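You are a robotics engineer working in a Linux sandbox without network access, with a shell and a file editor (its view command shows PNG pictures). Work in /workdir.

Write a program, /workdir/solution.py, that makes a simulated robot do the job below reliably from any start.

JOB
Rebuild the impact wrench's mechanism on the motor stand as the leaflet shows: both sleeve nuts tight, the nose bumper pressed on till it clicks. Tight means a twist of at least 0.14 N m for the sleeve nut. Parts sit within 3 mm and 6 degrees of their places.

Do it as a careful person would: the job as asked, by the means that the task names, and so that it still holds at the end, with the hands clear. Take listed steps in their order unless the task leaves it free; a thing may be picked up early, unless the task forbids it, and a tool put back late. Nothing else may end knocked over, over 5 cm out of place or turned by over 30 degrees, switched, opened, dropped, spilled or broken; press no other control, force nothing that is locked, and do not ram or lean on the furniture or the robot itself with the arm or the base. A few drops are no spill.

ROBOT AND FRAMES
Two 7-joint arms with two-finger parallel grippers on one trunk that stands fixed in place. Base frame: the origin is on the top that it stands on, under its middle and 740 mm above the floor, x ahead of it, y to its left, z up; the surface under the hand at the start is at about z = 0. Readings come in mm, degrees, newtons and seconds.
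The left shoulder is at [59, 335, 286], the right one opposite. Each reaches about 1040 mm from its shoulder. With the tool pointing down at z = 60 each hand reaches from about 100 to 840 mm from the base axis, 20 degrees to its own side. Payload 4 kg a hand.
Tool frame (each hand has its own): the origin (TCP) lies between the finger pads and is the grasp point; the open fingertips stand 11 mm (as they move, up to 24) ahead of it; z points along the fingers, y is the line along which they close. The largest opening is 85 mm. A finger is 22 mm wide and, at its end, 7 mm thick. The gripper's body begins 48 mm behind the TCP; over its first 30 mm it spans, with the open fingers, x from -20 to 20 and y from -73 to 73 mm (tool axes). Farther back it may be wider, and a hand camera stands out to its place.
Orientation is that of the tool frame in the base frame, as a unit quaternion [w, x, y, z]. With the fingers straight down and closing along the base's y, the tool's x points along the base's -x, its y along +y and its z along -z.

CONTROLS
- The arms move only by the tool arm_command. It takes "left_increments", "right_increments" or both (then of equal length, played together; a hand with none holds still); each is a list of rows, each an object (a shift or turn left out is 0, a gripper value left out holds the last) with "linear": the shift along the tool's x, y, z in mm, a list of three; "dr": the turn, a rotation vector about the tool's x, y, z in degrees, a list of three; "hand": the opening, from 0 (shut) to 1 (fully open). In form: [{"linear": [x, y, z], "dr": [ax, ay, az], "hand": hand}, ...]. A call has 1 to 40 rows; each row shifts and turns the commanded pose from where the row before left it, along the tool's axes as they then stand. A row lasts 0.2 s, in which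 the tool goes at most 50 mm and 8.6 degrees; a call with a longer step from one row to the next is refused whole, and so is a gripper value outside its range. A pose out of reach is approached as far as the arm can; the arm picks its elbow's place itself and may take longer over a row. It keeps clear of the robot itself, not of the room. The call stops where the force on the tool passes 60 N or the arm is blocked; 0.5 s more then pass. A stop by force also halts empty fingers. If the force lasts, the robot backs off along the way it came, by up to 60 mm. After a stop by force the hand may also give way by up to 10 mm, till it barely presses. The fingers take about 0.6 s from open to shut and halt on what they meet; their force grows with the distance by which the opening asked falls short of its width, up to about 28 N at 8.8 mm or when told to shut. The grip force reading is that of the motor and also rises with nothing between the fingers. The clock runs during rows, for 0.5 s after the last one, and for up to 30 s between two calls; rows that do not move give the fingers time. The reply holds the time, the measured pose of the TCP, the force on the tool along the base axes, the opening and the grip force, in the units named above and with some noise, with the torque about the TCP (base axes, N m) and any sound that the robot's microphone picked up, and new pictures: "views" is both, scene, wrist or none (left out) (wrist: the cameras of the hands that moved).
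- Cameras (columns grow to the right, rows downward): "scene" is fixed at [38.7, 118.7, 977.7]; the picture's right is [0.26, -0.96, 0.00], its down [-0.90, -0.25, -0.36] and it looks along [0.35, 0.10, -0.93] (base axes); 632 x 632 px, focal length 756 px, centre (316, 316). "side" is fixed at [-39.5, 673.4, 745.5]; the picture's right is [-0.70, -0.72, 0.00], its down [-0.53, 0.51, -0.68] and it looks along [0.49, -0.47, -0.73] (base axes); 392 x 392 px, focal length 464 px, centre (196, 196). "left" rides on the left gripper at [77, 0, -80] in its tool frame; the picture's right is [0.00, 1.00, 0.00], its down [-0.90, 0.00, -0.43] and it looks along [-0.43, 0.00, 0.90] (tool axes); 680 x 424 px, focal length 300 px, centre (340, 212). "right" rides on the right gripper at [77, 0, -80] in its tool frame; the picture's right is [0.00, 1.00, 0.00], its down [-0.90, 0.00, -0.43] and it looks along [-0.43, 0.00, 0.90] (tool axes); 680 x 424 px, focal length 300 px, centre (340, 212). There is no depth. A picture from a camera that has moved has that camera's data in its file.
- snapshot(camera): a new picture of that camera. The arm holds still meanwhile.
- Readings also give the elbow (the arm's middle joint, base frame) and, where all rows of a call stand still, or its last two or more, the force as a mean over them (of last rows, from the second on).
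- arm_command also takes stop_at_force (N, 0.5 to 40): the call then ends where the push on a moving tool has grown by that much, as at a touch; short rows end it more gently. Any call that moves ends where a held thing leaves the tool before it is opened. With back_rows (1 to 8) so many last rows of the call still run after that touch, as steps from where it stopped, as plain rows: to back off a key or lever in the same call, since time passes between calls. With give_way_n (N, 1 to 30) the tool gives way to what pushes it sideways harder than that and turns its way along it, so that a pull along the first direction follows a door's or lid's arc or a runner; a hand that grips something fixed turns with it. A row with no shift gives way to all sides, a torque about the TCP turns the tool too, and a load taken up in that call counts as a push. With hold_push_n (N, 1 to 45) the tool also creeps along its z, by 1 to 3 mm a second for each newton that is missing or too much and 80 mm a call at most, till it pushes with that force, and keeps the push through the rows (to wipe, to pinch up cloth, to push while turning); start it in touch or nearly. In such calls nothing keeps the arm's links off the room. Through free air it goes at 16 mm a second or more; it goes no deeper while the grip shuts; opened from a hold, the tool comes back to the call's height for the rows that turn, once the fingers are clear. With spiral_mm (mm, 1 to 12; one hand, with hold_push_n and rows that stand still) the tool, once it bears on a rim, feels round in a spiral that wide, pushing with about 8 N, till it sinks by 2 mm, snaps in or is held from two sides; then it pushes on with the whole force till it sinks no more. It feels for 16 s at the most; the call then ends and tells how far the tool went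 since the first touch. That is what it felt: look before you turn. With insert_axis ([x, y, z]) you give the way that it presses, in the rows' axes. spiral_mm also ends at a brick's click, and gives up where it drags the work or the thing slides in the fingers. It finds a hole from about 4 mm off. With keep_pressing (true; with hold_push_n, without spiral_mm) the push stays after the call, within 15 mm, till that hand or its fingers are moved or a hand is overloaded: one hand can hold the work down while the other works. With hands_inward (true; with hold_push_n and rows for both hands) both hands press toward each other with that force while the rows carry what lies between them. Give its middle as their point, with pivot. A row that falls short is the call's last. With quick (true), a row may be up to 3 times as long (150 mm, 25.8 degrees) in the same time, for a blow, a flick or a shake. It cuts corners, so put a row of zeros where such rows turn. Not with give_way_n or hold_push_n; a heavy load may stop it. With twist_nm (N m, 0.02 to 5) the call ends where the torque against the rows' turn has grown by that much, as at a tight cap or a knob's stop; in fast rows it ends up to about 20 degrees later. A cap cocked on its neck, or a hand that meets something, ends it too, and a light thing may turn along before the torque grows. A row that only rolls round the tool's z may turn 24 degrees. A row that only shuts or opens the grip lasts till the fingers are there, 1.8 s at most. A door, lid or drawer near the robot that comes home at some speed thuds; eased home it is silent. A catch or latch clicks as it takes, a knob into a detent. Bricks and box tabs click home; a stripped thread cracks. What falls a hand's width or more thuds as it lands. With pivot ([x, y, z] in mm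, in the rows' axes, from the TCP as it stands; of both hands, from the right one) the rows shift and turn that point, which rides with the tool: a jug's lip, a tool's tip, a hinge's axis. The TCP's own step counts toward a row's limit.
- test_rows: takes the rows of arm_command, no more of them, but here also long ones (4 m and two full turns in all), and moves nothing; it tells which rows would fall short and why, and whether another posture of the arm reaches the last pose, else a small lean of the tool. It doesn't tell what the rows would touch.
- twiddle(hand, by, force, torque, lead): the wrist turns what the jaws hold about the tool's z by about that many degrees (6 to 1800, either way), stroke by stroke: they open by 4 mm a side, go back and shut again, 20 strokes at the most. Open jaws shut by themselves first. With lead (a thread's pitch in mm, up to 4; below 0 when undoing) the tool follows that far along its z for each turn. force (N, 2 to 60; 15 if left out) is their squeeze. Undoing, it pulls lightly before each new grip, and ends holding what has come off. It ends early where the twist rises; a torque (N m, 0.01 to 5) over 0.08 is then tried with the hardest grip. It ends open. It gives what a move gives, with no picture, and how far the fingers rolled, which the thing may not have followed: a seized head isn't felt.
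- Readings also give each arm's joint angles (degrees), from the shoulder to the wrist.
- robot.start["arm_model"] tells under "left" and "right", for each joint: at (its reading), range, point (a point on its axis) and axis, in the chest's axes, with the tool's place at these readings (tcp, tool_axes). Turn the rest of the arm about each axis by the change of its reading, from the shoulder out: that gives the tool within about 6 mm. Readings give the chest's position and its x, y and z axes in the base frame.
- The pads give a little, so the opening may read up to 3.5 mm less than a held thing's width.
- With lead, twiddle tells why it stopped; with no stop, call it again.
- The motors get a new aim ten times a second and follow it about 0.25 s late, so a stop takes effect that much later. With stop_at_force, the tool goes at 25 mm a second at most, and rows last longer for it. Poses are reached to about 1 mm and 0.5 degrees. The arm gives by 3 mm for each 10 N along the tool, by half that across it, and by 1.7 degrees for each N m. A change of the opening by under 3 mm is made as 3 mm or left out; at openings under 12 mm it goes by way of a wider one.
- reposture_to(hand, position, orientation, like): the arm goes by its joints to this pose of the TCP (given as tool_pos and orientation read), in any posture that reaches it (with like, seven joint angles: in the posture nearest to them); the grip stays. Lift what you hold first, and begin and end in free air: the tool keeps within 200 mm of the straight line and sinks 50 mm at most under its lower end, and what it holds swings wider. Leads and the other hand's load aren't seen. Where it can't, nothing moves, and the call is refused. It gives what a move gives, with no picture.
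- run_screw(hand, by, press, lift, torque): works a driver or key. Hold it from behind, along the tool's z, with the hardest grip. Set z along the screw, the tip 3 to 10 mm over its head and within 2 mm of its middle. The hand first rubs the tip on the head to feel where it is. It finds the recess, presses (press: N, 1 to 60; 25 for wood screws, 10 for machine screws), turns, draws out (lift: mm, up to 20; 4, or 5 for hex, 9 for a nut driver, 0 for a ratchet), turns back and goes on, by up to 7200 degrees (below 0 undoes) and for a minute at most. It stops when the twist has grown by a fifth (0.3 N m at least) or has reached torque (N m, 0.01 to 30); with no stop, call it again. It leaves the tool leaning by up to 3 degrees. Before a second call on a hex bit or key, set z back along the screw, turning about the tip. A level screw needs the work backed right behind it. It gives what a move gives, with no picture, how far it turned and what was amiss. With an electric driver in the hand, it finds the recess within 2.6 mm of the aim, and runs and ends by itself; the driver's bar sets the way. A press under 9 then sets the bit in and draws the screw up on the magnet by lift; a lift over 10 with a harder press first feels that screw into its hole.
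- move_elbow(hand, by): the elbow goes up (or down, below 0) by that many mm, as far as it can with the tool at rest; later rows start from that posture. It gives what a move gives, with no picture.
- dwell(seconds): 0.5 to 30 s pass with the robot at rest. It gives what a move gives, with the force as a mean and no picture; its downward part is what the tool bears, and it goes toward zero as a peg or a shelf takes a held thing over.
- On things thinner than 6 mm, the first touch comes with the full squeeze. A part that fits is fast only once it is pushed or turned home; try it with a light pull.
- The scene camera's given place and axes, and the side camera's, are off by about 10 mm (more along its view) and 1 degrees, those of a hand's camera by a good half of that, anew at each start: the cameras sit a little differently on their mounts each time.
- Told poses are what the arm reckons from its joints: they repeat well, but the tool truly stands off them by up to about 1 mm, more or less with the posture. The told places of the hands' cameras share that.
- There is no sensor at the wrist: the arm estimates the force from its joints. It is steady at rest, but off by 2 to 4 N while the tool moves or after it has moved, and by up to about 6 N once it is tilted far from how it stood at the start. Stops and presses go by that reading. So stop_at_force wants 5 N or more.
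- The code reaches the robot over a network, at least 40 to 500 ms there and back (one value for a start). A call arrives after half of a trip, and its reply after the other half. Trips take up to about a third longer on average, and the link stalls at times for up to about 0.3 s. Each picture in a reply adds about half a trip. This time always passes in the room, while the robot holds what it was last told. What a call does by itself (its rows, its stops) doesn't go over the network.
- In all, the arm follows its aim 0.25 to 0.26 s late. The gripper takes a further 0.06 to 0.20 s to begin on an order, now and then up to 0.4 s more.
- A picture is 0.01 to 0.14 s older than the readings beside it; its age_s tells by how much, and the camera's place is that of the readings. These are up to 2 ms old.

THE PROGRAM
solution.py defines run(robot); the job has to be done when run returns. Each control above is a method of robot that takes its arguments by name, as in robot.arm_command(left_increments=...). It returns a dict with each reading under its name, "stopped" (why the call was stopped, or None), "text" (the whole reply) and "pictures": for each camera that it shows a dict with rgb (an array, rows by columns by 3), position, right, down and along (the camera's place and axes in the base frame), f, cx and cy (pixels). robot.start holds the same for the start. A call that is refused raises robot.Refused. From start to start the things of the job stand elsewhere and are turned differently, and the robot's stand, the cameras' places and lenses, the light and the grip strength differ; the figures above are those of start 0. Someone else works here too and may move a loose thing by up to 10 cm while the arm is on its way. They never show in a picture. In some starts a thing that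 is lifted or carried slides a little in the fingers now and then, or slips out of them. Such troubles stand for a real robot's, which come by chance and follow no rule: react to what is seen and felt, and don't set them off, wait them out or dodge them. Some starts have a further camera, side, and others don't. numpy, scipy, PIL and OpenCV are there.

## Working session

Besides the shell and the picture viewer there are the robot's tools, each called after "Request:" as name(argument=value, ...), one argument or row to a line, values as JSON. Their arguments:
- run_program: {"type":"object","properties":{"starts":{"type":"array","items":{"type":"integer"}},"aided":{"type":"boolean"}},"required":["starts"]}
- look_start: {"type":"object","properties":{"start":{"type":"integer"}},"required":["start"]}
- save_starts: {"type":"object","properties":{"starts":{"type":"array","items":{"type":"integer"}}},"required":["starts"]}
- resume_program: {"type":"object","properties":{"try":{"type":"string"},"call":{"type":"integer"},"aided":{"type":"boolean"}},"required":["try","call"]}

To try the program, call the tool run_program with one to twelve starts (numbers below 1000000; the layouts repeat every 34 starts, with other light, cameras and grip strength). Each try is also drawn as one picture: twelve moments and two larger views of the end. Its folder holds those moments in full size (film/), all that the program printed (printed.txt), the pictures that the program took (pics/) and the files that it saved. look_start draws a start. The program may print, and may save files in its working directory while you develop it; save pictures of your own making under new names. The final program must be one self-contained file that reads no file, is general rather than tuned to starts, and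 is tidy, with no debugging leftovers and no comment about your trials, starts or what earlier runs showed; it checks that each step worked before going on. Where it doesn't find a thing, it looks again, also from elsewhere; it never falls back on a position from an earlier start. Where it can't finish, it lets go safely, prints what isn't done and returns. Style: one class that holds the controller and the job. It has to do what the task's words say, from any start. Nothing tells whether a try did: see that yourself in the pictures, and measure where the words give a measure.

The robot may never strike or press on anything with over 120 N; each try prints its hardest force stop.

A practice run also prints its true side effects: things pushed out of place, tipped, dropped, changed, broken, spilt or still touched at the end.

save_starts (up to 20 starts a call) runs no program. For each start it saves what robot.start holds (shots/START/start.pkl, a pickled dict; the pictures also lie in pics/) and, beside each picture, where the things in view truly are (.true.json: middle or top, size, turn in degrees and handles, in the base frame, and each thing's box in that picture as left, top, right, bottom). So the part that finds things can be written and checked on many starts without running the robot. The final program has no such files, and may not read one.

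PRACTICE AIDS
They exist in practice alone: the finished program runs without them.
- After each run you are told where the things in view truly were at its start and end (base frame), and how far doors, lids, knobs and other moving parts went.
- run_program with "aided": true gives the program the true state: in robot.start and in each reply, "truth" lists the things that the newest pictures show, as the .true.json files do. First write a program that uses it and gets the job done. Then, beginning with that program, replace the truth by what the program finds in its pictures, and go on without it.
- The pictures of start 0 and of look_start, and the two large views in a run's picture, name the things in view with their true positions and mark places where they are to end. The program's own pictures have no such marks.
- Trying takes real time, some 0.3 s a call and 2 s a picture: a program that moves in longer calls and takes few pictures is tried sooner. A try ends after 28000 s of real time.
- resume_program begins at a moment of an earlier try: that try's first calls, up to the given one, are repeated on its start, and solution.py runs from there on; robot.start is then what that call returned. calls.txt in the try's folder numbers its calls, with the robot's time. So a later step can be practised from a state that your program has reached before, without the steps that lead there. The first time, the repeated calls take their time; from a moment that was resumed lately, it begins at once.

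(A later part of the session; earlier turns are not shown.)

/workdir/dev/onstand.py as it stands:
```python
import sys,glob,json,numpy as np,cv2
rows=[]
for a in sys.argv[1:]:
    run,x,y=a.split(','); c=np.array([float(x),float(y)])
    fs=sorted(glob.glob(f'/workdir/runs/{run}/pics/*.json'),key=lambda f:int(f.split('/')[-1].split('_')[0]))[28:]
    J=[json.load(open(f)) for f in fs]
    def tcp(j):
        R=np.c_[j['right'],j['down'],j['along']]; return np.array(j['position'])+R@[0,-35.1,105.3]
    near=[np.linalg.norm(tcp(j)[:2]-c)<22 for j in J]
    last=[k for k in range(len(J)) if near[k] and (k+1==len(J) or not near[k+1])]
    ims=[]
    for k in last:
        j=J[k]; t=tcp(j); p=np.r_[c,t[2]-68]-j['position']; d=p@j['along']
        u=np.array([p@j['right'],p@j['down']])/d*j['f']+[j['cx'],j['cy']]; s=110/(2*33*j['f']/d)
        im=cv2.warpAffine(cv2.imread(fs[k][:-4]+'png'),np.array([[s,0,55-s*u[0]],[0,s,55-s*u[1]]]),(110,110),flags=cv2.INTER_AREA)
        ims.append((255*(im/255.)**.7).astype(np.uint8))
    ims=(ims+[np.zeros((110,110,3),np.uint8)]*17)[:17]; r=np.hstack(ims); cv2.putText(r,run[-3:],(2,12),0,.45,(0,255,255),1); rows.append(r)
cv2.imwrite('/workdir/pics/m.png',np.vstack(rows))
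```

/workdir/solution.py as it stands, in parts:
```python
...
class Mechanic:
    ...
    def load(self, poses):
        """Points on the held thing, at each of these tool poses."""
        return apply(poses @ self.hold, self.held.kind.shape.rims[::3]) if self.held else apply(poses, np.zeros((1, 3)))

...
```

View /workdir/pics/m.png

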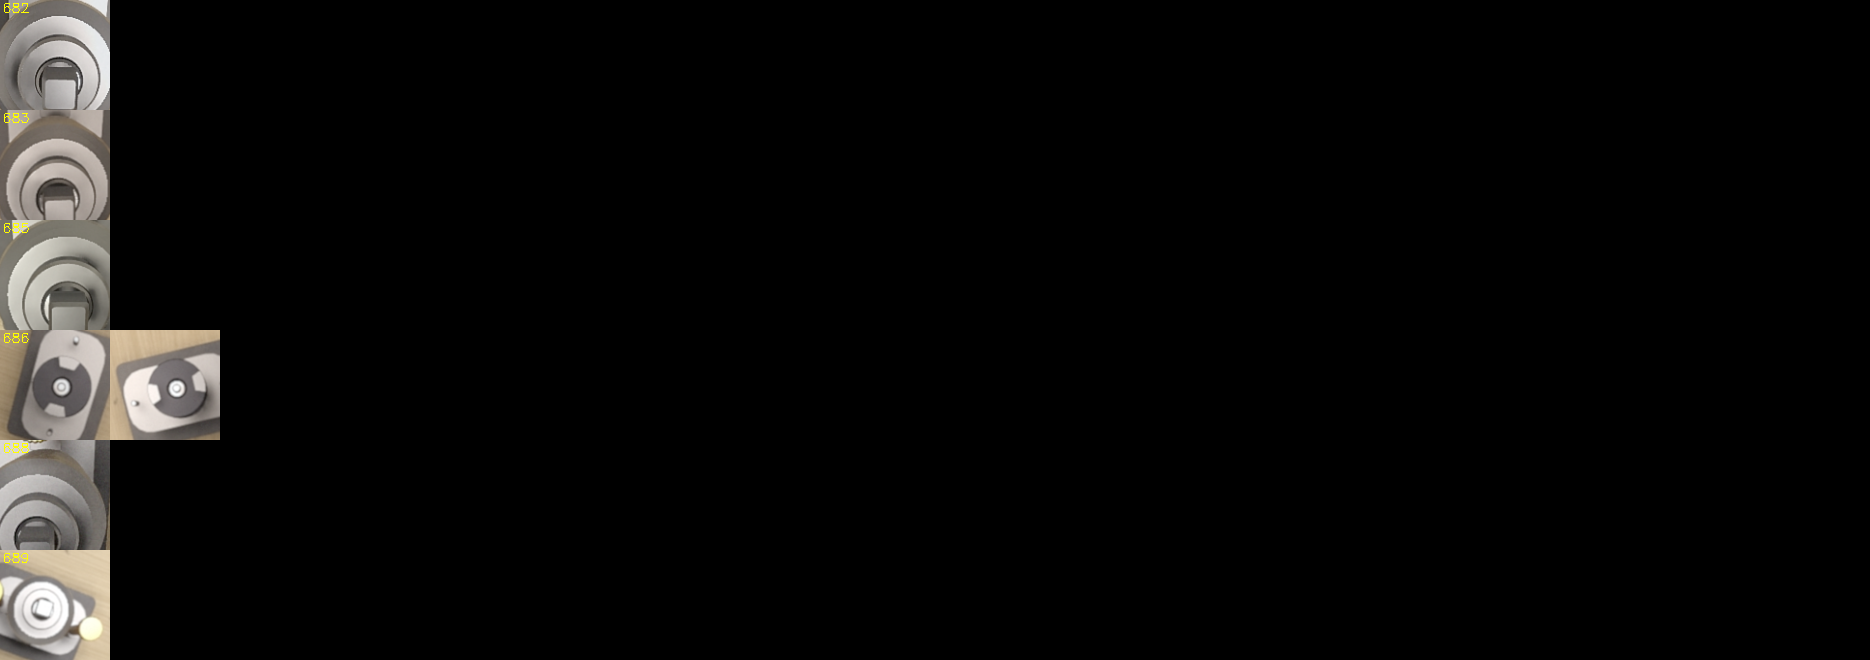

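```bash
cd /workdir; sed -i 's/\[0,-35.1,105.3\]/[0,35.1,105.3]/' dev/onstand.py; python3 dev/onstand.py 045_start682,381,-36 045_start683,347,192 045_start685,420,47 045_start686,366,-33 045_start688,406,43 045_start689,381,-36
```

```text
(no output)
```

View /workdir/pics/m.png

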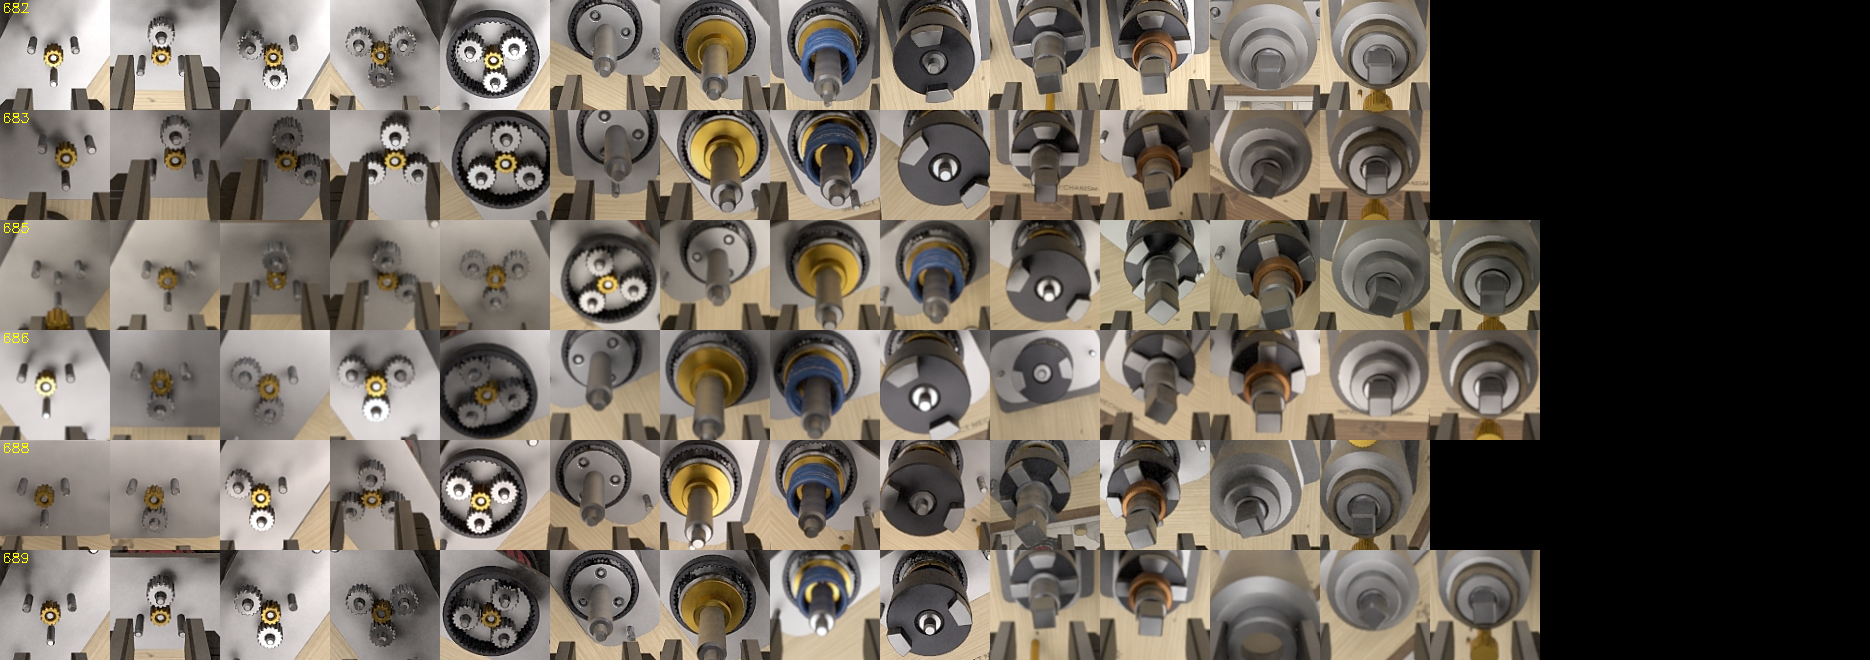

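Request:
run_program(
  starts=[681,690,691,692,694,697,699,702,704,705,707,709],
)

```text
start 681: the program ran to its end; ended at 1301 s after 527 calls; force stops 0; side effects: none; picture: runs/046_start681/film.png
truly, at the start (base frame, mm): motor stand middle [285.0, 88.0, 57.0], turned -19.0 degrees; sun gear middle [314.0, 395.0, 18.0], turned -174.0 degrees; planet gear middle [276.0, 437.0, 6.0], turned -47.0 degrees; planet gear middle [161.0, 254.0, 6.0], turned -115.0 degrees; planet gear middle [268.0, 303.0, 18.0], turned 96.0 degrees; ring gear middle [308.0, 209.0, 18.0], turned -90.0 degrees; cam shaft middle [347.0, 306.0, 43.0], turned -18.0 degrees; spring seat middle [233.0, 236.0, 19.0], turned -108.0 degrees; hammer spring middle [408.0, 5.0, 23.0], turned 38.0 degrees; impact hammer middle [420.0, 279.0, 26.0], turned -16.0 degrees; square drive anvil middle [138.0, -186.0, 25.0], turned -28.0 degrees; bronze bushing middle [192.0, -71.0, 18.0], turned 159.0 degrees; hammer case middle [416.0, -106.0, 60.0], turned 73.0 degrees; sleeve nut middle [308.0, -76.0, 55.0], turned -90.0 degrees; sleeve nut middle [308.0, -146.0, 55.0], turned -90.0 degrees; nose bumper middle [196.0, -300.0, 17.0], turned -4.0 degrees
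truly, at the end (base frame, mm): motor stand middle [285.0, 88.0, 57.0], turned -18.0 degrees; sun gear middle [285.0, 88.0, 88.0], turned -132.0 degrees; planet gear middle [305.0, 68.0, 88.0], turned 110.0 degrees; planet gear middle [270.0, 85.0, 88.0], turned -103.0 degrees; planet gear middle [289.0, 102.0, 88.0], turned 30.0 degrees; ring gear middle [308.0, 209.0, 18.0], turned -90.0 degrees; cam shaft middle [347.0, 306.0, 43.0], turned -18.0 degrees; spring seat middle [233.0, 236.0, 19.0], turned -108.0 degrees; hammer spring middle [408.0, 5.0, 23.0], turned 38.0 degrees; impact hammer middle [420.0, 279.0, 26.0], turned -16.0 degrees; square drive anvil middle [138.0, -186.0, 25.0], turned -28.0 degrees; bronze bushing middle [192.0, -71.0, 18.0], turned 159.0 degrees; hammer case middle [416.0, -106.0, 60.0], turned 73.0 degrees; sleeve nut middle [308.0, -76.0, 55.0], turned -90.0 degrees; sleeve nut middle [308.0, -146.0, 55.0], turned -90.0 degrees; nose bumper middle [196.0, -300.0, 17.0], turned -4.0 degrees
planet gear: it slipped out of the fingers
planet gear: it slid in the fingers
planet gear: it is no longer where it was
not found: planet gear
Not done: the planet gear is not on; the ring gear is not on; the cam shaft is not on; the spring seat is not on; the hammer spring is not on; the impact hammer is not on; the anvil is not on; the bronze bushing is not on; the hammer case is not on; the sleeve nut is not on; the sleeve nut is not on; the nose bumper is not on

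start 690: the program ran to its end; ended at 1368 s after 552 calls; force stops 0; side effects: none; picture: runs/046_start690/film.png
truly, at the start (base frame, mm): motor stand middle [381.0, -136.0, 57.0], turned -90.0 degrees; sun gear middle [283.0, 64.0, 18.0], turned -150.0 degrees; planet gear middle [177.0, 34.0, 6.0], turned 141.0 degrees; planet gear middle [236.0, 125.0, 18.0], turned -127.0 degrees; planet gear middle [374.0, 272.0, 6.0], turned -51.0 degrees; ring gear middle [358.0, 9.0, 18.0], turned -90.0 degrees; cam shaft middle [358.0, 99.0, 43.0], turned -90.0 degrees; spring seat middle [316.0, 244.0, 7.0], turned 12.0 degrees; hammer spring middle [476.0, -75.0, 23.0], turned 133.0 degrees; impact hammer middle [430.0, 72.0, 26.0], turned 121.0 degrees; square drive anvil middle [315.0, -528.0, 10.0], turned -66.0 degrees; bronze bushing middle [151.0, -174.0, 6.0], turned -36.0 degrees; hammer case middle [450.0, -283.0, 60.0], turned 97.0 degrees; sleeve nut middle [358.0, -276.0, 55.0], turned -90.0 degrees; sleeve nut middle [358.0, -346.0, 55.0], turned -90.0 degrees; nose bumper middle [212.0, -314.0, 13.0], turned 157.0 degrees
truly, at the end (base frame, mm): motor stand middle [381.0, -136.0, 57.0], turned -90.0 degrees; sun gear middle [381.0, -136.0, 88.0], turned 102.0 degrees; planet gear middle [395.0, -136.0, 88.0], turned 55.0 degrees; planet gear middle [374.0, -123.0, 88.0], turned -85.0 degrees; ring gear middle [381.0, -135.0, 88.0], turned -69.0 degrees; cam shaft middle [381.0, -135.0, 125.0], turned -90.0 degrees; spring seat middle [381.0, -135.0, 106.0], turned -177.0 degrees; hammer spring middle [380.0, -134.0, 115.0], turned -143.0 degrees; impact hammer middle [381.0, -135.0, 140.0], turned -90.0 degrees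; square drive anvil middle [381.0, -135.0, 172.0], turned -90.0 degrees; bronze bushing middle [381.0, -135.0, 161.0], turned -97.0 degrees; hammer case middle [381.0, -136.0, 130.0], turned -90.0 degrees; sleeve nut middle [381.0, -90.0, 131.0], turned -94.0 degrees; sleeve nut middle [381.0, -182.0, 131.0], turned 128.0 degrees; nose bumper middle [381.0, -136.0, 173.0], turned -127.0 degrees
Done.

start 691: the program ran to its end; ended at 1276 s after 565 calls; force stops 0; side effects: none; picture: runs/046_start691/film.png
truly, at the start (base frame, mm): motor stand middle [342.0, -27.0, 57.0], turned -24.0 degrees; sun gear middle [285.0, 159.0, 18.0], turned 160.0 degrees; planet gear middle [386.0, 260.0, 18.0], turned -56.0 degrees; planet gear middle [237.0, 195.0, 18.0], turned -67.0 degrees; planet gear middle [315.0, 341.0, 8.0], turned 2.0 degrees; ring gear middle [382.0, 117.0, 18.0], turned -94.0 degrees; cam shaft middle [358.0, 199.0, 43.0], turned -90.0 degrees; spring seat middle [375.0, 309.0, 19.0], turned 167.0 degrees; hammer spring middle [475.0, 90.0, 23.0], turned 104.0 degrees; impact hammer middle [488.0, 171.0, 26.0], turned -6.0 degrees; square drive anvil middle [309.0, -377.0, 37.0], turned -105.0 degrees; bronze bushing middle [227.0, -315.0, 18.0], turned 27.0 degrees; hammer case middle [431.0, -185.0, 60.0], turned -108.0 degrees; sleeve nut middle [358.0, -176.0, 55.0], turned -90.0 degrees; sleeve nut middle [358.0, -246.0, 55.0], turned -90.0 degrees; nose bumper middle [168.0, -131.0, 7.0], turned -113.0 degrees
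truly, at the end (base frame, mm): motor stand middle [342.0, -27.0, 57.0], turned -24.0 degrees; planet gear middle [328.0, -28.0, 88.0], turned 112.0 degrees; planet gear middle [351.0, -39.0, 88.0], turned 111.0 degrees; ring gear middle [342.0, -27.0, 88.0], turned -118.0 degrees; cam shaft middle [342.0, -27.0, 125.0], turned -145.0 degrees; spring seat middle [342.0, -27.0, 106.0], turned -122.0 degrees; hammer spring middle [342.0, -27.0, 115.0], turned 179.0 degrees; impact hammer middle [342.0, -27.0, 140.0], turned -24.0 degrees; square drive anvil middle [342.0, -27.0, 172.0], turned 155.0 degrees; bronze bushing middle [342.0, -27.0, 161.0], turned 119.0 degrees; hammer case middle [343.0, -27.0, 130.0], turned -24.0 degrees; sleeve nut middle [300.0, -8.0, 131.0], turned 56.0 degrees; sleeve nut middle [384.0, -46.0, 131.0], turned 154.0 degrees; nose bumper middle [343.0, -27.0, 173.0], turned -91.0 degrees
cam shaft: it slipped out of the fingers
sleeve nut: it slipped out of the fingers
Done.

start 692: the program ran to its end; ended at 1192 s after 527 calls; force stops 0; side effects: none; picture: runs/046_start692/film.png
truly, at the start (base frame, mm): motor stand middle [334.0, 149.0, 57.0], turned 97.0 degrees; sun gear middle [264.0, 340.0, 18.0], turned -177.0 degrees; planet gear middle [336.0, 545.0, 6.0], turned -12.0 degrees; planet gear middle [314.0, 393.0, 18.0], turned -36.0 degrees; planet gear middle [217.0, 359.0, 8.0], turned 107.0 degrees; ring gear middle [489.0, 197.0, 18.0], turned -4.0 degrees; cam shaft middle [359.0, 312.0, 43.0], turned -64.0 degrees; spring seat middle [383.0, 475.0, 19.0], turned 8.0 degrees; hammer spring middle [457.0, 269.0, 23.0], turned -119.0 degrees; impact hammer middle [375.0, 388.0,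 26.0], turned 149.0 degrees; square drive anvil middle [199.0, 44.0, 25.0], turned -14.0 degrees; bronze bushing middle [233.0, -119.0, 18.0], turned 171.0 degrees; hammer case middle [475.0, -23.0, 60.0], turned 79.0 degrees; sleeve nut middle [358.0, 24.0, 55.0], turned -90.0 degrees; sleeve nut middle [358.0, -46.0, 55.0], turned -90.0 degrees; nose bumper middle [262.0, 20.0, 19.0], turned -93.0 degrees
truly, at the end (base frame, mm): motor stand middle [334.0, 149.0, 57.0], turned 97.0 degrees; planet gear middle [343.0, 138.0, 88.0], turned -136.0 degrees; ring gear middle [334.0, 149.0, 88.0], turned -121.0 degrees; cam shaft middle [335.0, 150.0, 125.0], turned -23.0 degrees; spring seat middle [335.0, 150.0, 106.0], turned -55.0 degrees; hammer spring middle [335.0, 150.0, 115.0], turned -85.0 degrees; impact hammer middle [335.0, 150.0, 140.0], turned -83.0 degrees; square drive anvil middle [335.0, 149.0, 172.0], turned 98.0 degrees; bronze bushing middle [335.0, 150.0, 161.0], turned -8.0 degrees; hammer case middle [335.0, 149.0, 130.0], turned -83.0 degrees; sleeve nut middle [340.0, 104.0, 131.0], turned 157.0 degrees; sleeve nut middle [329.0, 195.0, 131.0], turned -85.0 degrees; nose bumper middle [335.0, 149.0, 173.0], turned 92.0 degrees
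spring seat: the fingers did not close on it
Done.

start 694: the program ran to its end; ended at 1193 s after 536 calls; force stops 0; side effects: none; picture: runs/046_start694/film.png
truly, at the start (base frame, mm): motor stand middle [347.0, 144.0, 57.0], turned -162.0 degrees; sun gear middle [270.0, 376.0, 18.0], turned 109.0 degrees; planet gear middle [306.0, 436.0, 18.0], turned -15.0 degrees; planet gear middle [166.0, 332.0, 6.0], turned -132.0 degrees; planet gear middle [244.0, 429.0, 18.0], turned 23.0 degrees; ring gear middle [481.0, 221.0, 18.0], turned 4.0 degrees; cam shaft middle [333.0, 384.0, 43.0], turned 140.0 degrees; spring seat middle [339.0, 505.0, 19.0], turned -179.0 degrees; hammer spring middle [410.0, 332.0, 23.0], turned 36.0 degrees; impact hammer middle [334.0, 269.0, 26.0], turned -58.0 degrees; square drive anvil middle [177.0, 0.0, 10.0], turned 64.0 degrees; bronze bushing middle [179.0, 79.0, 6.0], turned 169.0 degrees; hammer case middle [446.0, -26.0, 60.0], turned -90.0 degrees; sleeve nut middle [358.0, 24.0, 55.0], turned -90.0 degrees; sleeve nut middle [358.0, -46.0, 55.0], turned -90.0 degrees; nose bumper middle [353.0, -135.0, 19.0], turned 139.0 degrees
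truly, at the end (base frame, mm): motor stand middle [347.0, 144.0, 57.0], turned -162.0 degrees; sun gear middle [347.0, 144.0, 88.0], turned 49.0 degrees; planet gear middle [356.0, 155.0, 88.0], turned -56.0 degrees; planet gear middle [351.0, 130.0, 88.0], turned -53.0 degrees; planet gear middle [333.0, 147.0, 88.0], turned -101.0 degrees; ring gear middle [347.0, 144.0, 88.0], turned -154.0 degrees; cam shaft middle [347.0, 144.0, 125.0], turned -162.0 degrees; spring seat middle [347.0, 144.0, 106.0], turned -49.0 degrees; hammer spring middle [347.0, 143.0, 115.0], turned -132.0 degrees; impact hammer middle [347.0, 144.0, 140.0], turned 18.0 degrees; square drive anvil middle [347.0, 144.0, 172.0], turned -163.0 degrees; bronze bushing middle [347.0, 144.0, 161.0], turned 81.0 degrees; hammer case middle [347.0, 144.0, 130.0], turned 18.0 degrees; sleeve nut middle [391.0, 159.0, 131.0], turned -98.0 degrees; sleeve nut middle [303.0, 130.0, 131.0], turned -115.0 degrees; nose bumper middle [347.0, 144.0, 173.0], turned 99.0 degrees
Done.

start 697: the program ran to its end; ended at 1249 s after 566 calls; force stops 0; side effects: none; picture: runs/046_start697/film.png
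truly, at the start (base frame, mm): motor stand middle [361.0, 71.0, 57.0], turned -173.0 degrees; sun gear middle [242.0, 296.0, 18.0], turned -12.0 degrees; planet gear middle [328.0, 409.0, 18.0], turned 124.0 degrees; planet gear middle [210.0, 408.0, 8.0], turned -89.0 degrees; planet gear middle [181.0, 363.0, 6.0], turned -91.0 degrees; ring gear middle [383.0, 243.0, 18.0], turned 164.0 degrees; cam shaft middle [337.0, 322.0, 43.0], turned -67.0 degrees; spring seat middle [335.0, 497.0, 7.0], turned -88.0 degrees; hammer spring middle [454.0, 217.0, 23.0], turned 144.0 degrees; impact hammer middle [485.0, 305.0, 26.0], turned -112.0 degrees; square drive anvil middle [202.0, -102.0, 25.0], turned -179.0 degrees; bronze bushing middle [313.0, -122.0, 18.0], turned 5.0 degrees; hammer case middle [446.0, -76.0, 60.0], turned -90.0 degrees; sleeve nut middle [358.0, -26.0, 55.0], turned -90.0 degrees; sleeve nut middle [358.0, -96.0, 55.0], turned -90.0 degrees; nose bumper middle [344.0, -255.0, 15.0], turned -153.0 degrees
truly, at the end (base frame, mm): motor stand middle [361.0, 71.0, 57.0], turned -173.0 degrees; sun gear middle [361.0, 71.0, 88.0], turned -112.0 degrees; planet gear middle [363.0, 56.0, 88.0], turned 113.0 degrees; planet gear middle [348.0, 76.0, 88.0], turned -124.0 degrees; planet gear middle [373.0, 79.0, 88.0], turned -174.0 degrees; ring gear middle [362.0, 70.0, 88.0], turned -83.0 degrees; cam shaft middle [361.0, 70.0, 125.0], turned 67.0 degrees; spring seat middle [362.0, 70.0, 106.0], turned -31.0 degrees; hammer spring middle [362.0, 69.0, 115.0], turned -104.0 degrees; impact hammer middle [362.0, 70.0, 140.0], turned 7.0 degrees; square drive anvil middle [361.0, 71.0, 172.0], turned 7.0 degrees; bronze bushing middle [361.0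, 70.0, 161.0], turned -124.0 degrees; hammer case middle [361.0, 71.0, 130.0], turned 6.0 degrees; sleeve nut middle [407.0, 77.0, 131.0], turned -68.0 degrees; sleeve nut middle [315.0, 65.0, 131.0], turned -177.0 degrees; nose bumper middle [361.0, 71.0, 173.0], turned -97.0 degrees
cam shaft: the fingers did not close on it
Done.

start 699: the program ran to its end; ended at 1265 s after 554 calls; force stops 0; side effects: none; picture: runs/046_start699/film.png
truly, at the start (base frame, mm): motor stand middle [359.0, 54.0, 57.0], turned -64.0 degrees; sun gear middle [285.0, 281.0, 18.0], turned -64.0 degrees; planet gear middle [375.0, 373.0, 18.0], turned -129.0 degrees; planet gear middle [211.0, 314.0, 6.0], turned 128.0 degrees; planet gear middle [245.0, 355.0, 18.0], turned -150.0 degrees; ring gear middle [374.0, 201.0, 18.0], turned 171.0 degrees; cam shaft middle [358.0, 299.0, 43.0], turned -90.0 degrees; spring seat middle [307.0, 382.0, 19.0], turned -25.0 degrees; hammer spring middle [489.0, 127.0, 23.0], turned -49.0 degrees; impact hammer middle [478.0, 280.0, 26.0], turned -179.0 degrees; square drive anvil middle [258.0, -340.0, 10.0], turned 59.0 degrees; bronze bushing middle [279.0, -103.0, 18.0], turned 157.0 degrees; hammer case middle [446.0, -126.0, 60.0], turned -90.0 degrees; sleeve nut middle [358.0, -76.0, 55.0], turned -90.0 degrees; sleeve nut middle [358.0, -146.0, 55.0], turned -90.0 degrees; nose bumper middle [181.0, -64.0, 7.0], turned 143.0 degrees
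truly, at the end (base frame, mm): motor stand middle [359.0, 54.0, 57.0], turned -63.0 degrees; sun gear middle [359.0, 54.0, 88.0], turned 28.0 degrees; planet gear middle [358.0, 39.0, 88.0], turned 48.0 degrees; planet gear middle [372.0, 60.0, 88.0], turned -56.0 degrees; planet gear middle [347.0, 62.0, 88.0], turned -53.0 degrees; ring gear middle [360.0, 54.0, 88.0], turned 167.0 degrees; cam shaft middle [359.0, 54.0, 125.0], turned -63.0 degrees; spring seat middle [359.0, 55.0, 106.0], turned 41.0 degrees; hammer spring middle [359.0, 56.0, 115.0], turned 161.0 degrees; impact hammer middle [360.0, 55.0, 140.0], turned -63.0 degrees; square drive anvil middle [359.0, 54.0, 172.0], turned 115.0 degrees; bronze bushing middle [359.0, 54.0, 161.0], turned -82.0 degrees; hammer case middle [359.0, 54.0, 130.0], turned -64.0 degrees; sleeve nut middle [339.0, 95.0, 131.0], turned 30.0 degrees; sleeve nut middle [380.0, 13.0, 131.0], turned -41.0 degrees; nose bumper middle [359.0, 54.0, 173.0], turned 153.0 degrees
sleeve nut: it slipped out of the fingers
sleeve nut: it slipped out of the fingers
Done.

start 702: the program ran to its end; ended at 1415 s after 556 calls; force stops 0; side effects: none; picture: runs/046_start702/film.png
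truly, at the start (base frame, mm): motor stand middle [381.0, 164.0, 57.0], turned -90.0 degrees; sun gear middle [362.0, 466.0, 18.0], turned -47.0 degrees; planet gear middle [382.0, 518.0, 18.0], turned -94.0 degrees; planet gear middle [187.0, 368.0, 6.0], turned -153.0 degrees; planet gear middle [303.0, 225.0, 18.0], turned -81.0 degrees; ring gear middle [441.0, 361.0, 18.0], turned -176.0 degrees; cam shaft middle [463.0, 280.0, 43.0], turned -47.0 degrees; spring seat middle [255.0, 387.0, 19.0], turned 100.0 degrees; hammer spring middle [473.0, 119.0, 23.0], turned -69.0 degrees; impact hammer middle [526.0, 417.0, 21.0], turned -164.0 degrees; square drive anvil middle [252.0, -70.0, 37.0], turned 179.0 degrees; bronze bushing middle [264.0, -6.0, 18.0], turned -157.0 degrees; hammer case middle [470.0, -29.0, 60.0], turned 77.0 degrees; sleeve nut middle [358.0, 24.0, 55.0], turned -90.0 degrees; sleeve nut middle [358.0, -46.0, 55.0], turned -90.0 degrees; nose bumper middle [210.0, 117.0, 13.0], turned -92.0 degrees
truly, at the end (base frame, mm): motor stand middle [381.0, 164.0, 57.0], turned -90.0 degrees; planet gear middle [374.0, 151.0, 88.0], turned 95.0 degrees; planet gear middle [396.0, 164.0, 88.0], turned -89.0 degrees; ring gear middle [381.0, 164.0, 88.0], turned 73.0 degrees; cam shaft middle [381.0, 164.0, 125.0], turned 150.0 degrees; spring seat middle [382.0, 164.0, 106.0], turned 5.0 degrees; hammer spring middle [382.0, 164.0, 115.0], turned 48.0 degrees; impact hammer middle [382.0, 164.0, 140.0], turned -91.0 degrees; square drive anvil middle [381.0, 164.0, 172.0], turned 90.0 degrees; bronze bushing middle [381.0, 164.0, 161.0], turned -147.0 degrees; hammer case middle [381.0, 163.0, 130.0], turned 90.0 degrees; sleeve nut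 middle [381.0, 210.0, 131.0], turned -29.0 degrees; sleeve nut middle [381.0, 118.0, 131.0], turned -85.0 degrees; nose bumper middle [381.0, 163.0, 173.0], turned -33.0 degrees
sun gear: the fingers did not close on it
nose bumper: it slipped out of the fingers
Done.

start 704: the program ran to its end; ended at 1217 s after 513 calls; force stops 0; side effects: none; picture: runs/046_start704/film.png
truly, at the start (base frame, mm): motor stand middle [326.0, -27.0, 57.0], turned -42.0 degrees; sun gear middle [268.0, 259.0, 18.0], turned -36.0 degrees; planet gear middle [235.0, 139.0, 18.0], turned 52.0 degrees; planet gear middle [152.0, 146.0, 6.0], turned 126.0 degrees; planet gear middle [309.0, 126.0, 18.0], turned 21.0 degrees; ring gear middle [478.0, 47.0, 18.0], turned 84.0 degrees; cam shaft middle [358.0, 199.0, 43.0], turned -90.0 degrees; spring seat middle [358.0, 363.0, 7.0], turned -61.0 degrees; hammer spring middle [458.0, 135.0, 23.0], turned -111.0 degrees; impact hammer middle [451.0, 199.0, 26.0], turned -90.0 degrees; square drive anvil middle [350.0, -359.0, 37.0], turned -142.0 degrees; bronze bushing middle [281.0, -340.0, 18.0], turned 102.0 degrees; hammer case middle [446.0, -226.0, 60.0], turned -90.0 degrees; sleeve nut middle [358.0, -176.0, 55.0], turned -90.0 degrees; sleeve nut middle [358.0, -246.0, 55.0], turned -90.0 degrees; nose bumper middle [68.0, -106.0, 7.0], turned 144.0 degrees
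truly, at the end (base frame, mm): motor stand middle [326.0, -27.0, 57.0], turned -43.0 degrees; planet gear middle [336.0, -16.0, 88.0], turned -30.0 degrees; planet gear middle [330.0, -40.0, 88.0], turned -16.0 degrees; planet gear middle [312.0, -23.0, 88.0], turned -100.0 degrees; ring gear middle [326.0, -26.0, 88.0], turned -74.0 degrees; cam shaft middle [326.0, -26.0, 125.0], turned -42.0 degrees; spring seat middle [326.0, -26.0, 106.0], turned 31.0 degrees; hammer spring middle [326.0, -26.0, 115.0], turned -114.0 degrees; impact hammer middle [326.0, -26.0, 140.0], turned -43.0 degrees; square drive anvil middle [327.0, -26.0, 172.0], turned 137.0 degrees; bronze bushing middle [326.0, -26.0, 161.0], turned -120.0 degrees; hammer case middle [327.0, -27.0, 130.0], turned 137.0 degrees; sleeve nut middle [292.0, 4.0, 131.0], turned 0.0 degrees; sleeve nut middle [360.0, -58.0, 131.0], turned 59.0 degrees; nose bumper middle [327.0, -27.0, 173.0], turned -71.0 degrees
planet gear: the fingers did not close on it
nose bumper: it slipped out of the fingers
Done.

start 705: the program ran to its end; ended at 1180 s after 488 calls; force stops 0; side effects: none; picture: runs/046_start705/film.png
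truly, at the start (base frame, mm): motor stand middle [381.0, 64.0, 57.0], turned -90.0 degrees; sun gear middle [181.0, 327.0, 6.0], turned -86.0 degrees; planet gear middle [299.0, 177.0, 18.0], turned -59.0 degrees; planet gear middle [362.0, 391.0, 18.0], turned -1.0 degrees; planet gear middle [354.0, 359.0, 18.0], turned 59.0 degrees; ring gear middle [370.0, 185.0, 18.0], turned -91.0 degrees; cam shaft middle [528.0, 318.0, 31.0], turned 140.0 degrees; spring seat middle [222.0, 356.0, 17.0], turned -99.0 degrees; hammer spring middle [335.0, 280.0, 23.0], turned 136.0 degrees; impact hammer middle [477.0, 155.0, 26.0], turned -98.0 degrees; square drive anvil middle [206.0, -104.0, 25.0], turned -176.0 degrees; bronze bushing middle [277.0, -100.0, 18.0], turned 95.0 degrees; hammer case middle [443.0, -72.0, 60.0], turned -19.0 degrees; sleeve nut middle [358.0, -76.0, 55.0], turned -90.0 degrees; sleeve nut middle [358.0, -146.0, 55.0], turned -90.0 degrees; nose bumper middle [340.0, -256.0, 19.0], turned 175.0 degrees
truly, at the end (base frame, mm): motor stand middle [382.0, 64.0, 57.0], turned -90.0 degrees; sun gear middle [382.0, 64.0, 88.0], turned 72.0 degrees; planet gear middle [396.0, 64.0, 88.0], turned -147.0 degrees; planet gear middle [374.0, 52.0, 88.0], turned 160.0 degrees; planet gear middle [375.0, 77.0, 88.0], turned 101.0 degrees; ring gear middle [382.0, 64.0, 88.0], turned 122.0 degrees; cam shaft middle [382.0, 65.0, 125.0], turned -90.0 degrees; spring seat middle [382.0, 65.0, 106.0], turned -174.0 degrees; hammer spring middle [383.0, 64.0, 115.0], turned 145.0 degrees; impact hammer middle [382.0, 65.0, 140.0], turned 90.0 degrees; square drive anvil middle [382.0, 64.0, 172.0], turned 89.0 degrees; bronze bushing middle [382.0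, 64.0, 161.0], turned 4.0 degrees; hammer case middle [382.0, 64.0, 130.0], turned -90.0 degrees; sleeve nut middle [382.0, 110.0, 131.0], turned 136.0 degrees; sleeve nut middle [381.0, 18.0, 131.0], turned -92.0 degrees; nose bumper middle [382.0, 64.0, 173.0], turned -101.0 degrees
Done.

start 707: the program ran to its end; ended at 1510 s after 580 calls; force stops 0; side effects: none; picture: runs/046_start707/film.png
truly, at the start (base frame, mm): motor stand middle [381.0, -136.0, 57.0], turned -90.0 degrees; sun gear middle [235.0, 81.0, 18.0], turned -48.0 degrees; planet gear middle [314.0, 250.0, 6.0], turned 55.0 degrees; planet gear middle [359.0, 183.0, 18.0], turned 121.0 degrees; planet gear middle [352.0, 234.0, 6.0], turned 117.0 degrees; ring gear middle [391.0, -13.0, 18.0], turned -173.0 degrees; cam shaft middle [358.0, 99.0, 43.0], turned -90.0 degrees; spring seat middle [121.0, 128.0, 7.0], turned -47.0 degrees; hammer spring middle [483.0, -104.0, 23.0], turned -3.0 degrees; impact hammer middle [451.0, 99.0, 26.0], turned -90.0 degrees; square drive anvil middle [252.0, -363.0, 37.0], turned 160.0 degrees; bronze bushing middle [186.0, -186.0, 6.0], turned 6.0 degrees; hammer case middle [470.0, -326.0, 60.0], turned -100.0 degrees; sleeve nut middle [358.0, -276.0, 55.0], turned -90.0 degrees; sleeve nut middle [358.0, -346.0, 55.0], turned -90.0 degrees; nose bumper middle [326.0, -462.0, 19.0], turned 104.0 degrees
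truly, at the end (base frame, mm): motor stand middle [381.0, -136.0, 57.0], turned -90.0 degrees; planet gear middle [374.0, -148.0, 88.0], turned -125.0 degrees; ring gear middle [381.0, -136.0, 88.0], turned 113.0 degrees; cam shaft middle [382.0, -136.0, 125.0], turned 150.0 degrees; spring seat middle [382.0, -136.0, 106.0], turned 19.0 degrees; hammer spring middle [382.0, -135.0, 115.0], turned -71.0 degrees; impact hammer middle [382.0, -136.0, 140.0], turned 90.0 degrees; square drive anvil middle [382.0, -136.0, 172.0], turned -88.0 degrees; bronze bushing middle [382.0, -136.0, 161.0], turned -62.0 degrees; hammer case middle [381.0, -136.0, 130.0], turned 90.0 degrees; sleeve nut middle [381.0, -90.0, 131.0], turned 86.0 degrees; sleeve nut middle [381.0, -182.0, 131.0], turned 128.0 degrees; nose bumper middle [381.0, -136.0, 173.0], turned -180.0 degrees
hammer spring: it is not seen in its place
hammer case: it will not go on
hammer case: it slipped out of the fingers
Done.

start 709: the program ran to its end; ended at 1747 s after 678 calls; force stops 0; side effects: none; picture: runs/046_start709/film.png
truly, at the start (base frame, mm): motor stand middle [291.0, 63.0, 57.0], turned 54.0 degrees; sun gear middle [340.0, 403.0, 18.0], turned -59.0 degrees; planet gear middle [183.0, 363.0, 18.0], turned -135.0 degrees; planet gear middle [166.0, 228.0, 6.0], turned -43.0 degrees; planet gear middle [183.0, 317.0, 18.0], turned 84.0 degrees; ring gear middle [279.0, 229.0, 18.0], turned -98.0 degrees; cam shaft middle [423.0, 195.0, 43.0], turned 94.0 degrees; spring seat middle [257.0, 382.0, 19.0], turned 122.0 degrees; hammer spring middle [368.0, 195.0, 23.0], turned 109.0 degrees; impact hammer middle [401.0, 299.0, 26.0], turned -90.0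 degrees; square drive anvil middle [178.0, -330.0, 10.0], turned 159.0 degrees; bronze bushing middle [166.0, -114.0, 12.0], turned 67.0 degrees; hammer case middle [396.0, -126.0, 60.0], turned -90.0 degrees; sleeve nut middle [308.0, -76.0, 55.0], turned -90.0 degrees; sleeve nut middle [308.0, -146.0, 55.0], turned -90.0 degrees; nose bumper middle [137.0, 16.0, 7.0], turned -86.0 degrees
truly, at the end (base frame, mm): motor stand middle [291.0, 63.0, 57.0], turned 54.0 degrees; sun gear middle [291.0, 63.0, 88.0], turned 167.0 degrees; planet gear middle [304.0, 69.0, 88.0], turned 158.0 degrees; planet gear middle [279.0, 72.0, 88.0], turned -51.0 degrees; planet gear middle [289.0, 48.0, 88.0], turned 98.0 degrees; ring gear middle [290.0, 63.0, 88.0], turned -44.0 degrees; cam shaft middle [291.0, 63.0, 125.0], turned 174.0 degrees; spring seat middle [291.0, 62.0, 106.0], turned 160.0 degrees; hammer spring middle [291.0, 61.0, 115.0], turned -140.0 degrees; impact hammer middle [291.0, 62.0, 140.0], turned 53.0 degrees; square drive anvil middle [291.0, 63.0, 172.0], turned 55.0 degrees; bronze bushing middle [291.0, 63.0, 161.0], turned 55.0 degrees; hammer case middle [291.0, 63.0, 130.0], turned -126.0 degrees; sleeve nut middle [264.0, 26.0, 131.0], turned -31.0 degrees; sleeve nut middle [318.0, 100.0, 131.0], turned -6.0 degrees; nose bumper middle [291.0, 63.0, 173.0], turned 143.0 degrees
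Done.
```

```bash
cd /workdir; cmp solution.py runs/046_start681/solution.py && echo same; cp solution.py /workdir/dev/final_g.py
python3 - <<'E'
import glob,json,numpy as np,cv2
fs=sorted(glob.glob('/workdir/runs/046_start681/pics/*.json'),key=lambda f:int(f.split('/')[-1].split('_')[0]))[28:]
print(len(fs),' '.join(f.split('/')[-1][:5] for f in fs))
ims=[]
for f in fs:
    j=json.load(open(f)); p=np.array([292,80,88.])-j['position']; d=p@j['along']
    u=np.array([p@j['right'],p@j['down']])/d*j['f']+[j['cx'],j['cy']]
    if np.linalg.norm(p)>330 or not(30<u[0]<650 and 20<u[1]<400): continue
    s=150/(2*50*j['f']/d)
    im=cv2.warpAffine(cv2.imread(f[:-4]+'png'),np.array([[s,0,75-s*u[0]],[0,s,75-s*u[1]]]),(150,150),flags=cv2.INTER_CUBIC)
    cv2.putText(im,f.split('/')[-1][:5],(2,12),0,.45,(0,255,255),1); ims.append(im)
ims=ims[:50]; ims+=[np.zeros_like(ims[0])]*(-len(ims)%10)
cv2.imwrite('/workdir/pics/m.png',np.vstack([np.hstack(ims[k:k+10]) for k in range(0,len(ims),10)]))
E
```

```text
same
152 075_l 080_l 084_l 087_l 093_l 098_l 102_l 108_l 119_l 124_l 128_l 131_l 136_l 141_l 145_l 151_l 162_l 167_l 173_l 177_l 182_l 189_l 193_l 203_l 206_l 208_l 211_l 216_l 221_l 226_l 228_l 244_r 246_r 248_r 252_r 260_l 262_l 265_l 269_l 276_r 278_r 280_r 282_r 284_r 286_r 288_r 291_r 293_r 295_r 297_r 299_r 306_l 308_l 310_l 312_l 314_l 316_l 318_l 321_l 323_l 325_l 327_l 329_l 340_r 342_r 344_r 349_r 352_r 354_r 356_r 358_r 360_r 362_r 364_r 367_r 369_r 371_r 373_r 375_r 381_l 383_l 385_l 388_l 390_l 392_l 394_l 396_l 398_l 400_l 402_l 404_l 417_r 422_r 424_r 426_r 429_r 433_r 435_r 437_r 439_r 441_r 443_r 445_r 448_r 450_r 452_r 454_r 456_r 462_l 464_l 466_l 468_l 470_l 473_l 475_l 477_l 479_l 481_l 483_l 485_l 497_r 499_r 501_r 504_r 507_r 510_r 512_r 514_r 516_r 518_r 520_r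 522_r 524_r 526_r 528_r 530_r 537_l 539_l 541_l 543_l 545_l 547_l 549_l 551_l 553_l 555_l 557_l 559_l 571_r 573_r 575_r 578_r
```

View /workdir/pics/m.png

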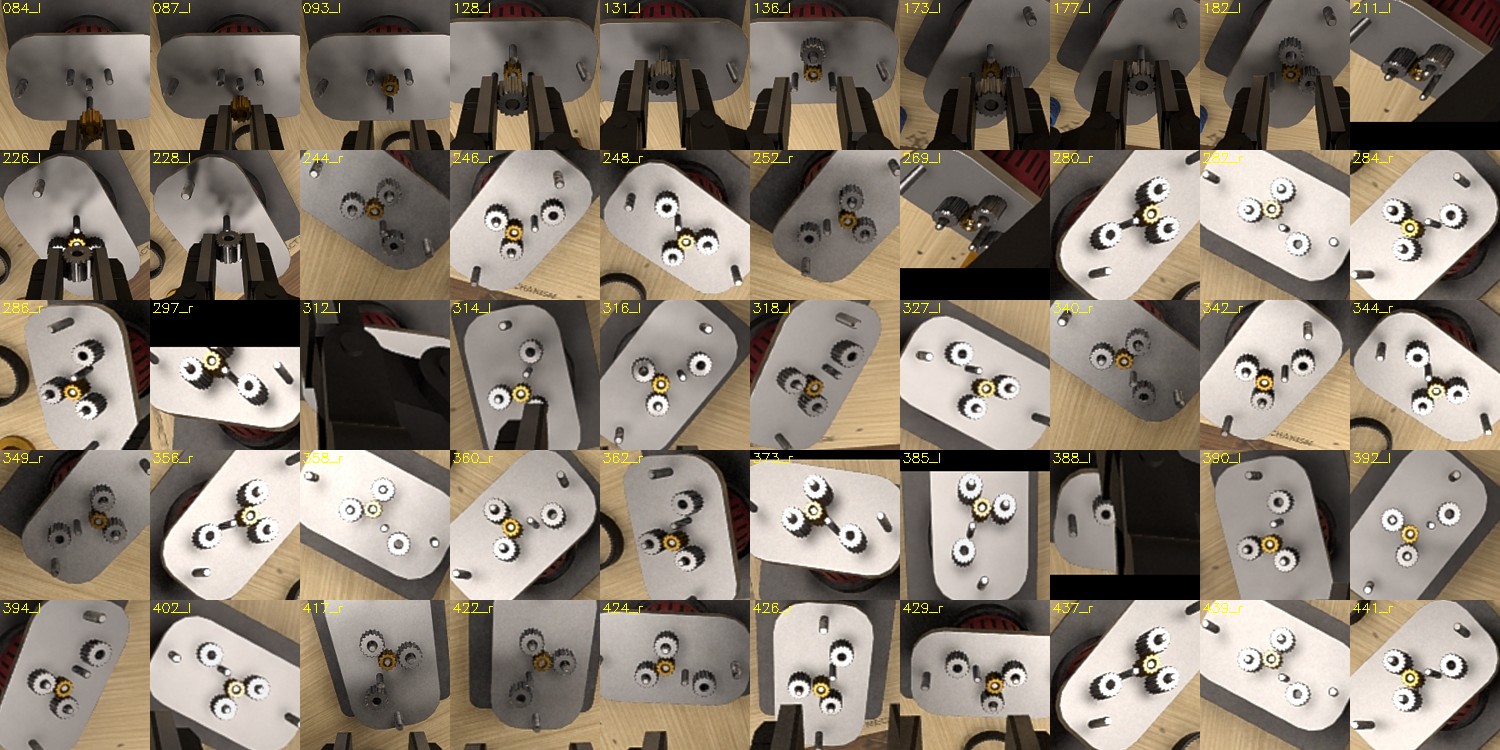

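```bash
cd /workdir && cmp solution.py dev/final_g.py && wc -l solution.py src/*.py && ls runs | tail -20 && cat runs/046_start681/printed.txt && cat dev/mem2.py
```

```text
  1658 solution.py
   214 src/1_head.py
   150 src/2_arm.py
   401 src/3_vision.py
   929 src/4_job.py
    70 src/dev_tail.py
  3422 total
044_start354
044_start357
045_start682
045_start683
045_start685
045_start686
045_start688
045_start689
046_start681
046_start690
046_start691
046_start692
046_start694
046_start697
046_start699
046_start702
046_start704
046_start705
046_start707
046_start709
planet gear: it slipped out of the fingers
planet gear: it slid in the fingers
planet gear: it is no longer where it was
not found: planet gear
Not done: the planet gear is not on; the ring gear is not on; the cam shaft is not on; the spring seat is not on; the hammer spring is not on; the impact hammer is not on; the anvil is not on; the bronze bushing is not on; the hammer case is not on; the sleeve nut is not on; the sleeve nut is not on; the nose bumper is not on
import sys,glob,json,resource,time,os
sys.path.insert(0,'/workdir'); os.chdir('/tmp')
import numpy as np,pickle
from PIL import Image
from solution import *
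def peak(t): 
peak('import')
start=pickle.load(open(sorted(glob.glob('/workdir/shots/*/start.pkl'))[0],'rb'))
class R:
    Refused=KeyError
    def snapshot(s,camera): return {'pictures':{camera:s.p}}
r=R(); r.start=start
j=Mechanic(r); V=[]
for f in sorted(glob.glob(f'/workdir/runs/{sys.argv[1]}/pics/*.json'))[4:28]:
    r.p=json.load(open(f)); r.p['rgb']=np.array(Image.open(f[:-4]+'png').convert('RGB')); j.hand=f.split('_')[-1][:-5]; V.append(j.look())
peak('views')
V,j.errors=adjust_views(V); peak('adjust')
j.find_board(V); peak('board')
j.locate(V,j.board[:2,3],480); peak('locate')
print('missing',[k.name for k in j.missing()],[(t.kind.name,round(float(t.merit),2)) for t in j.things()])
```

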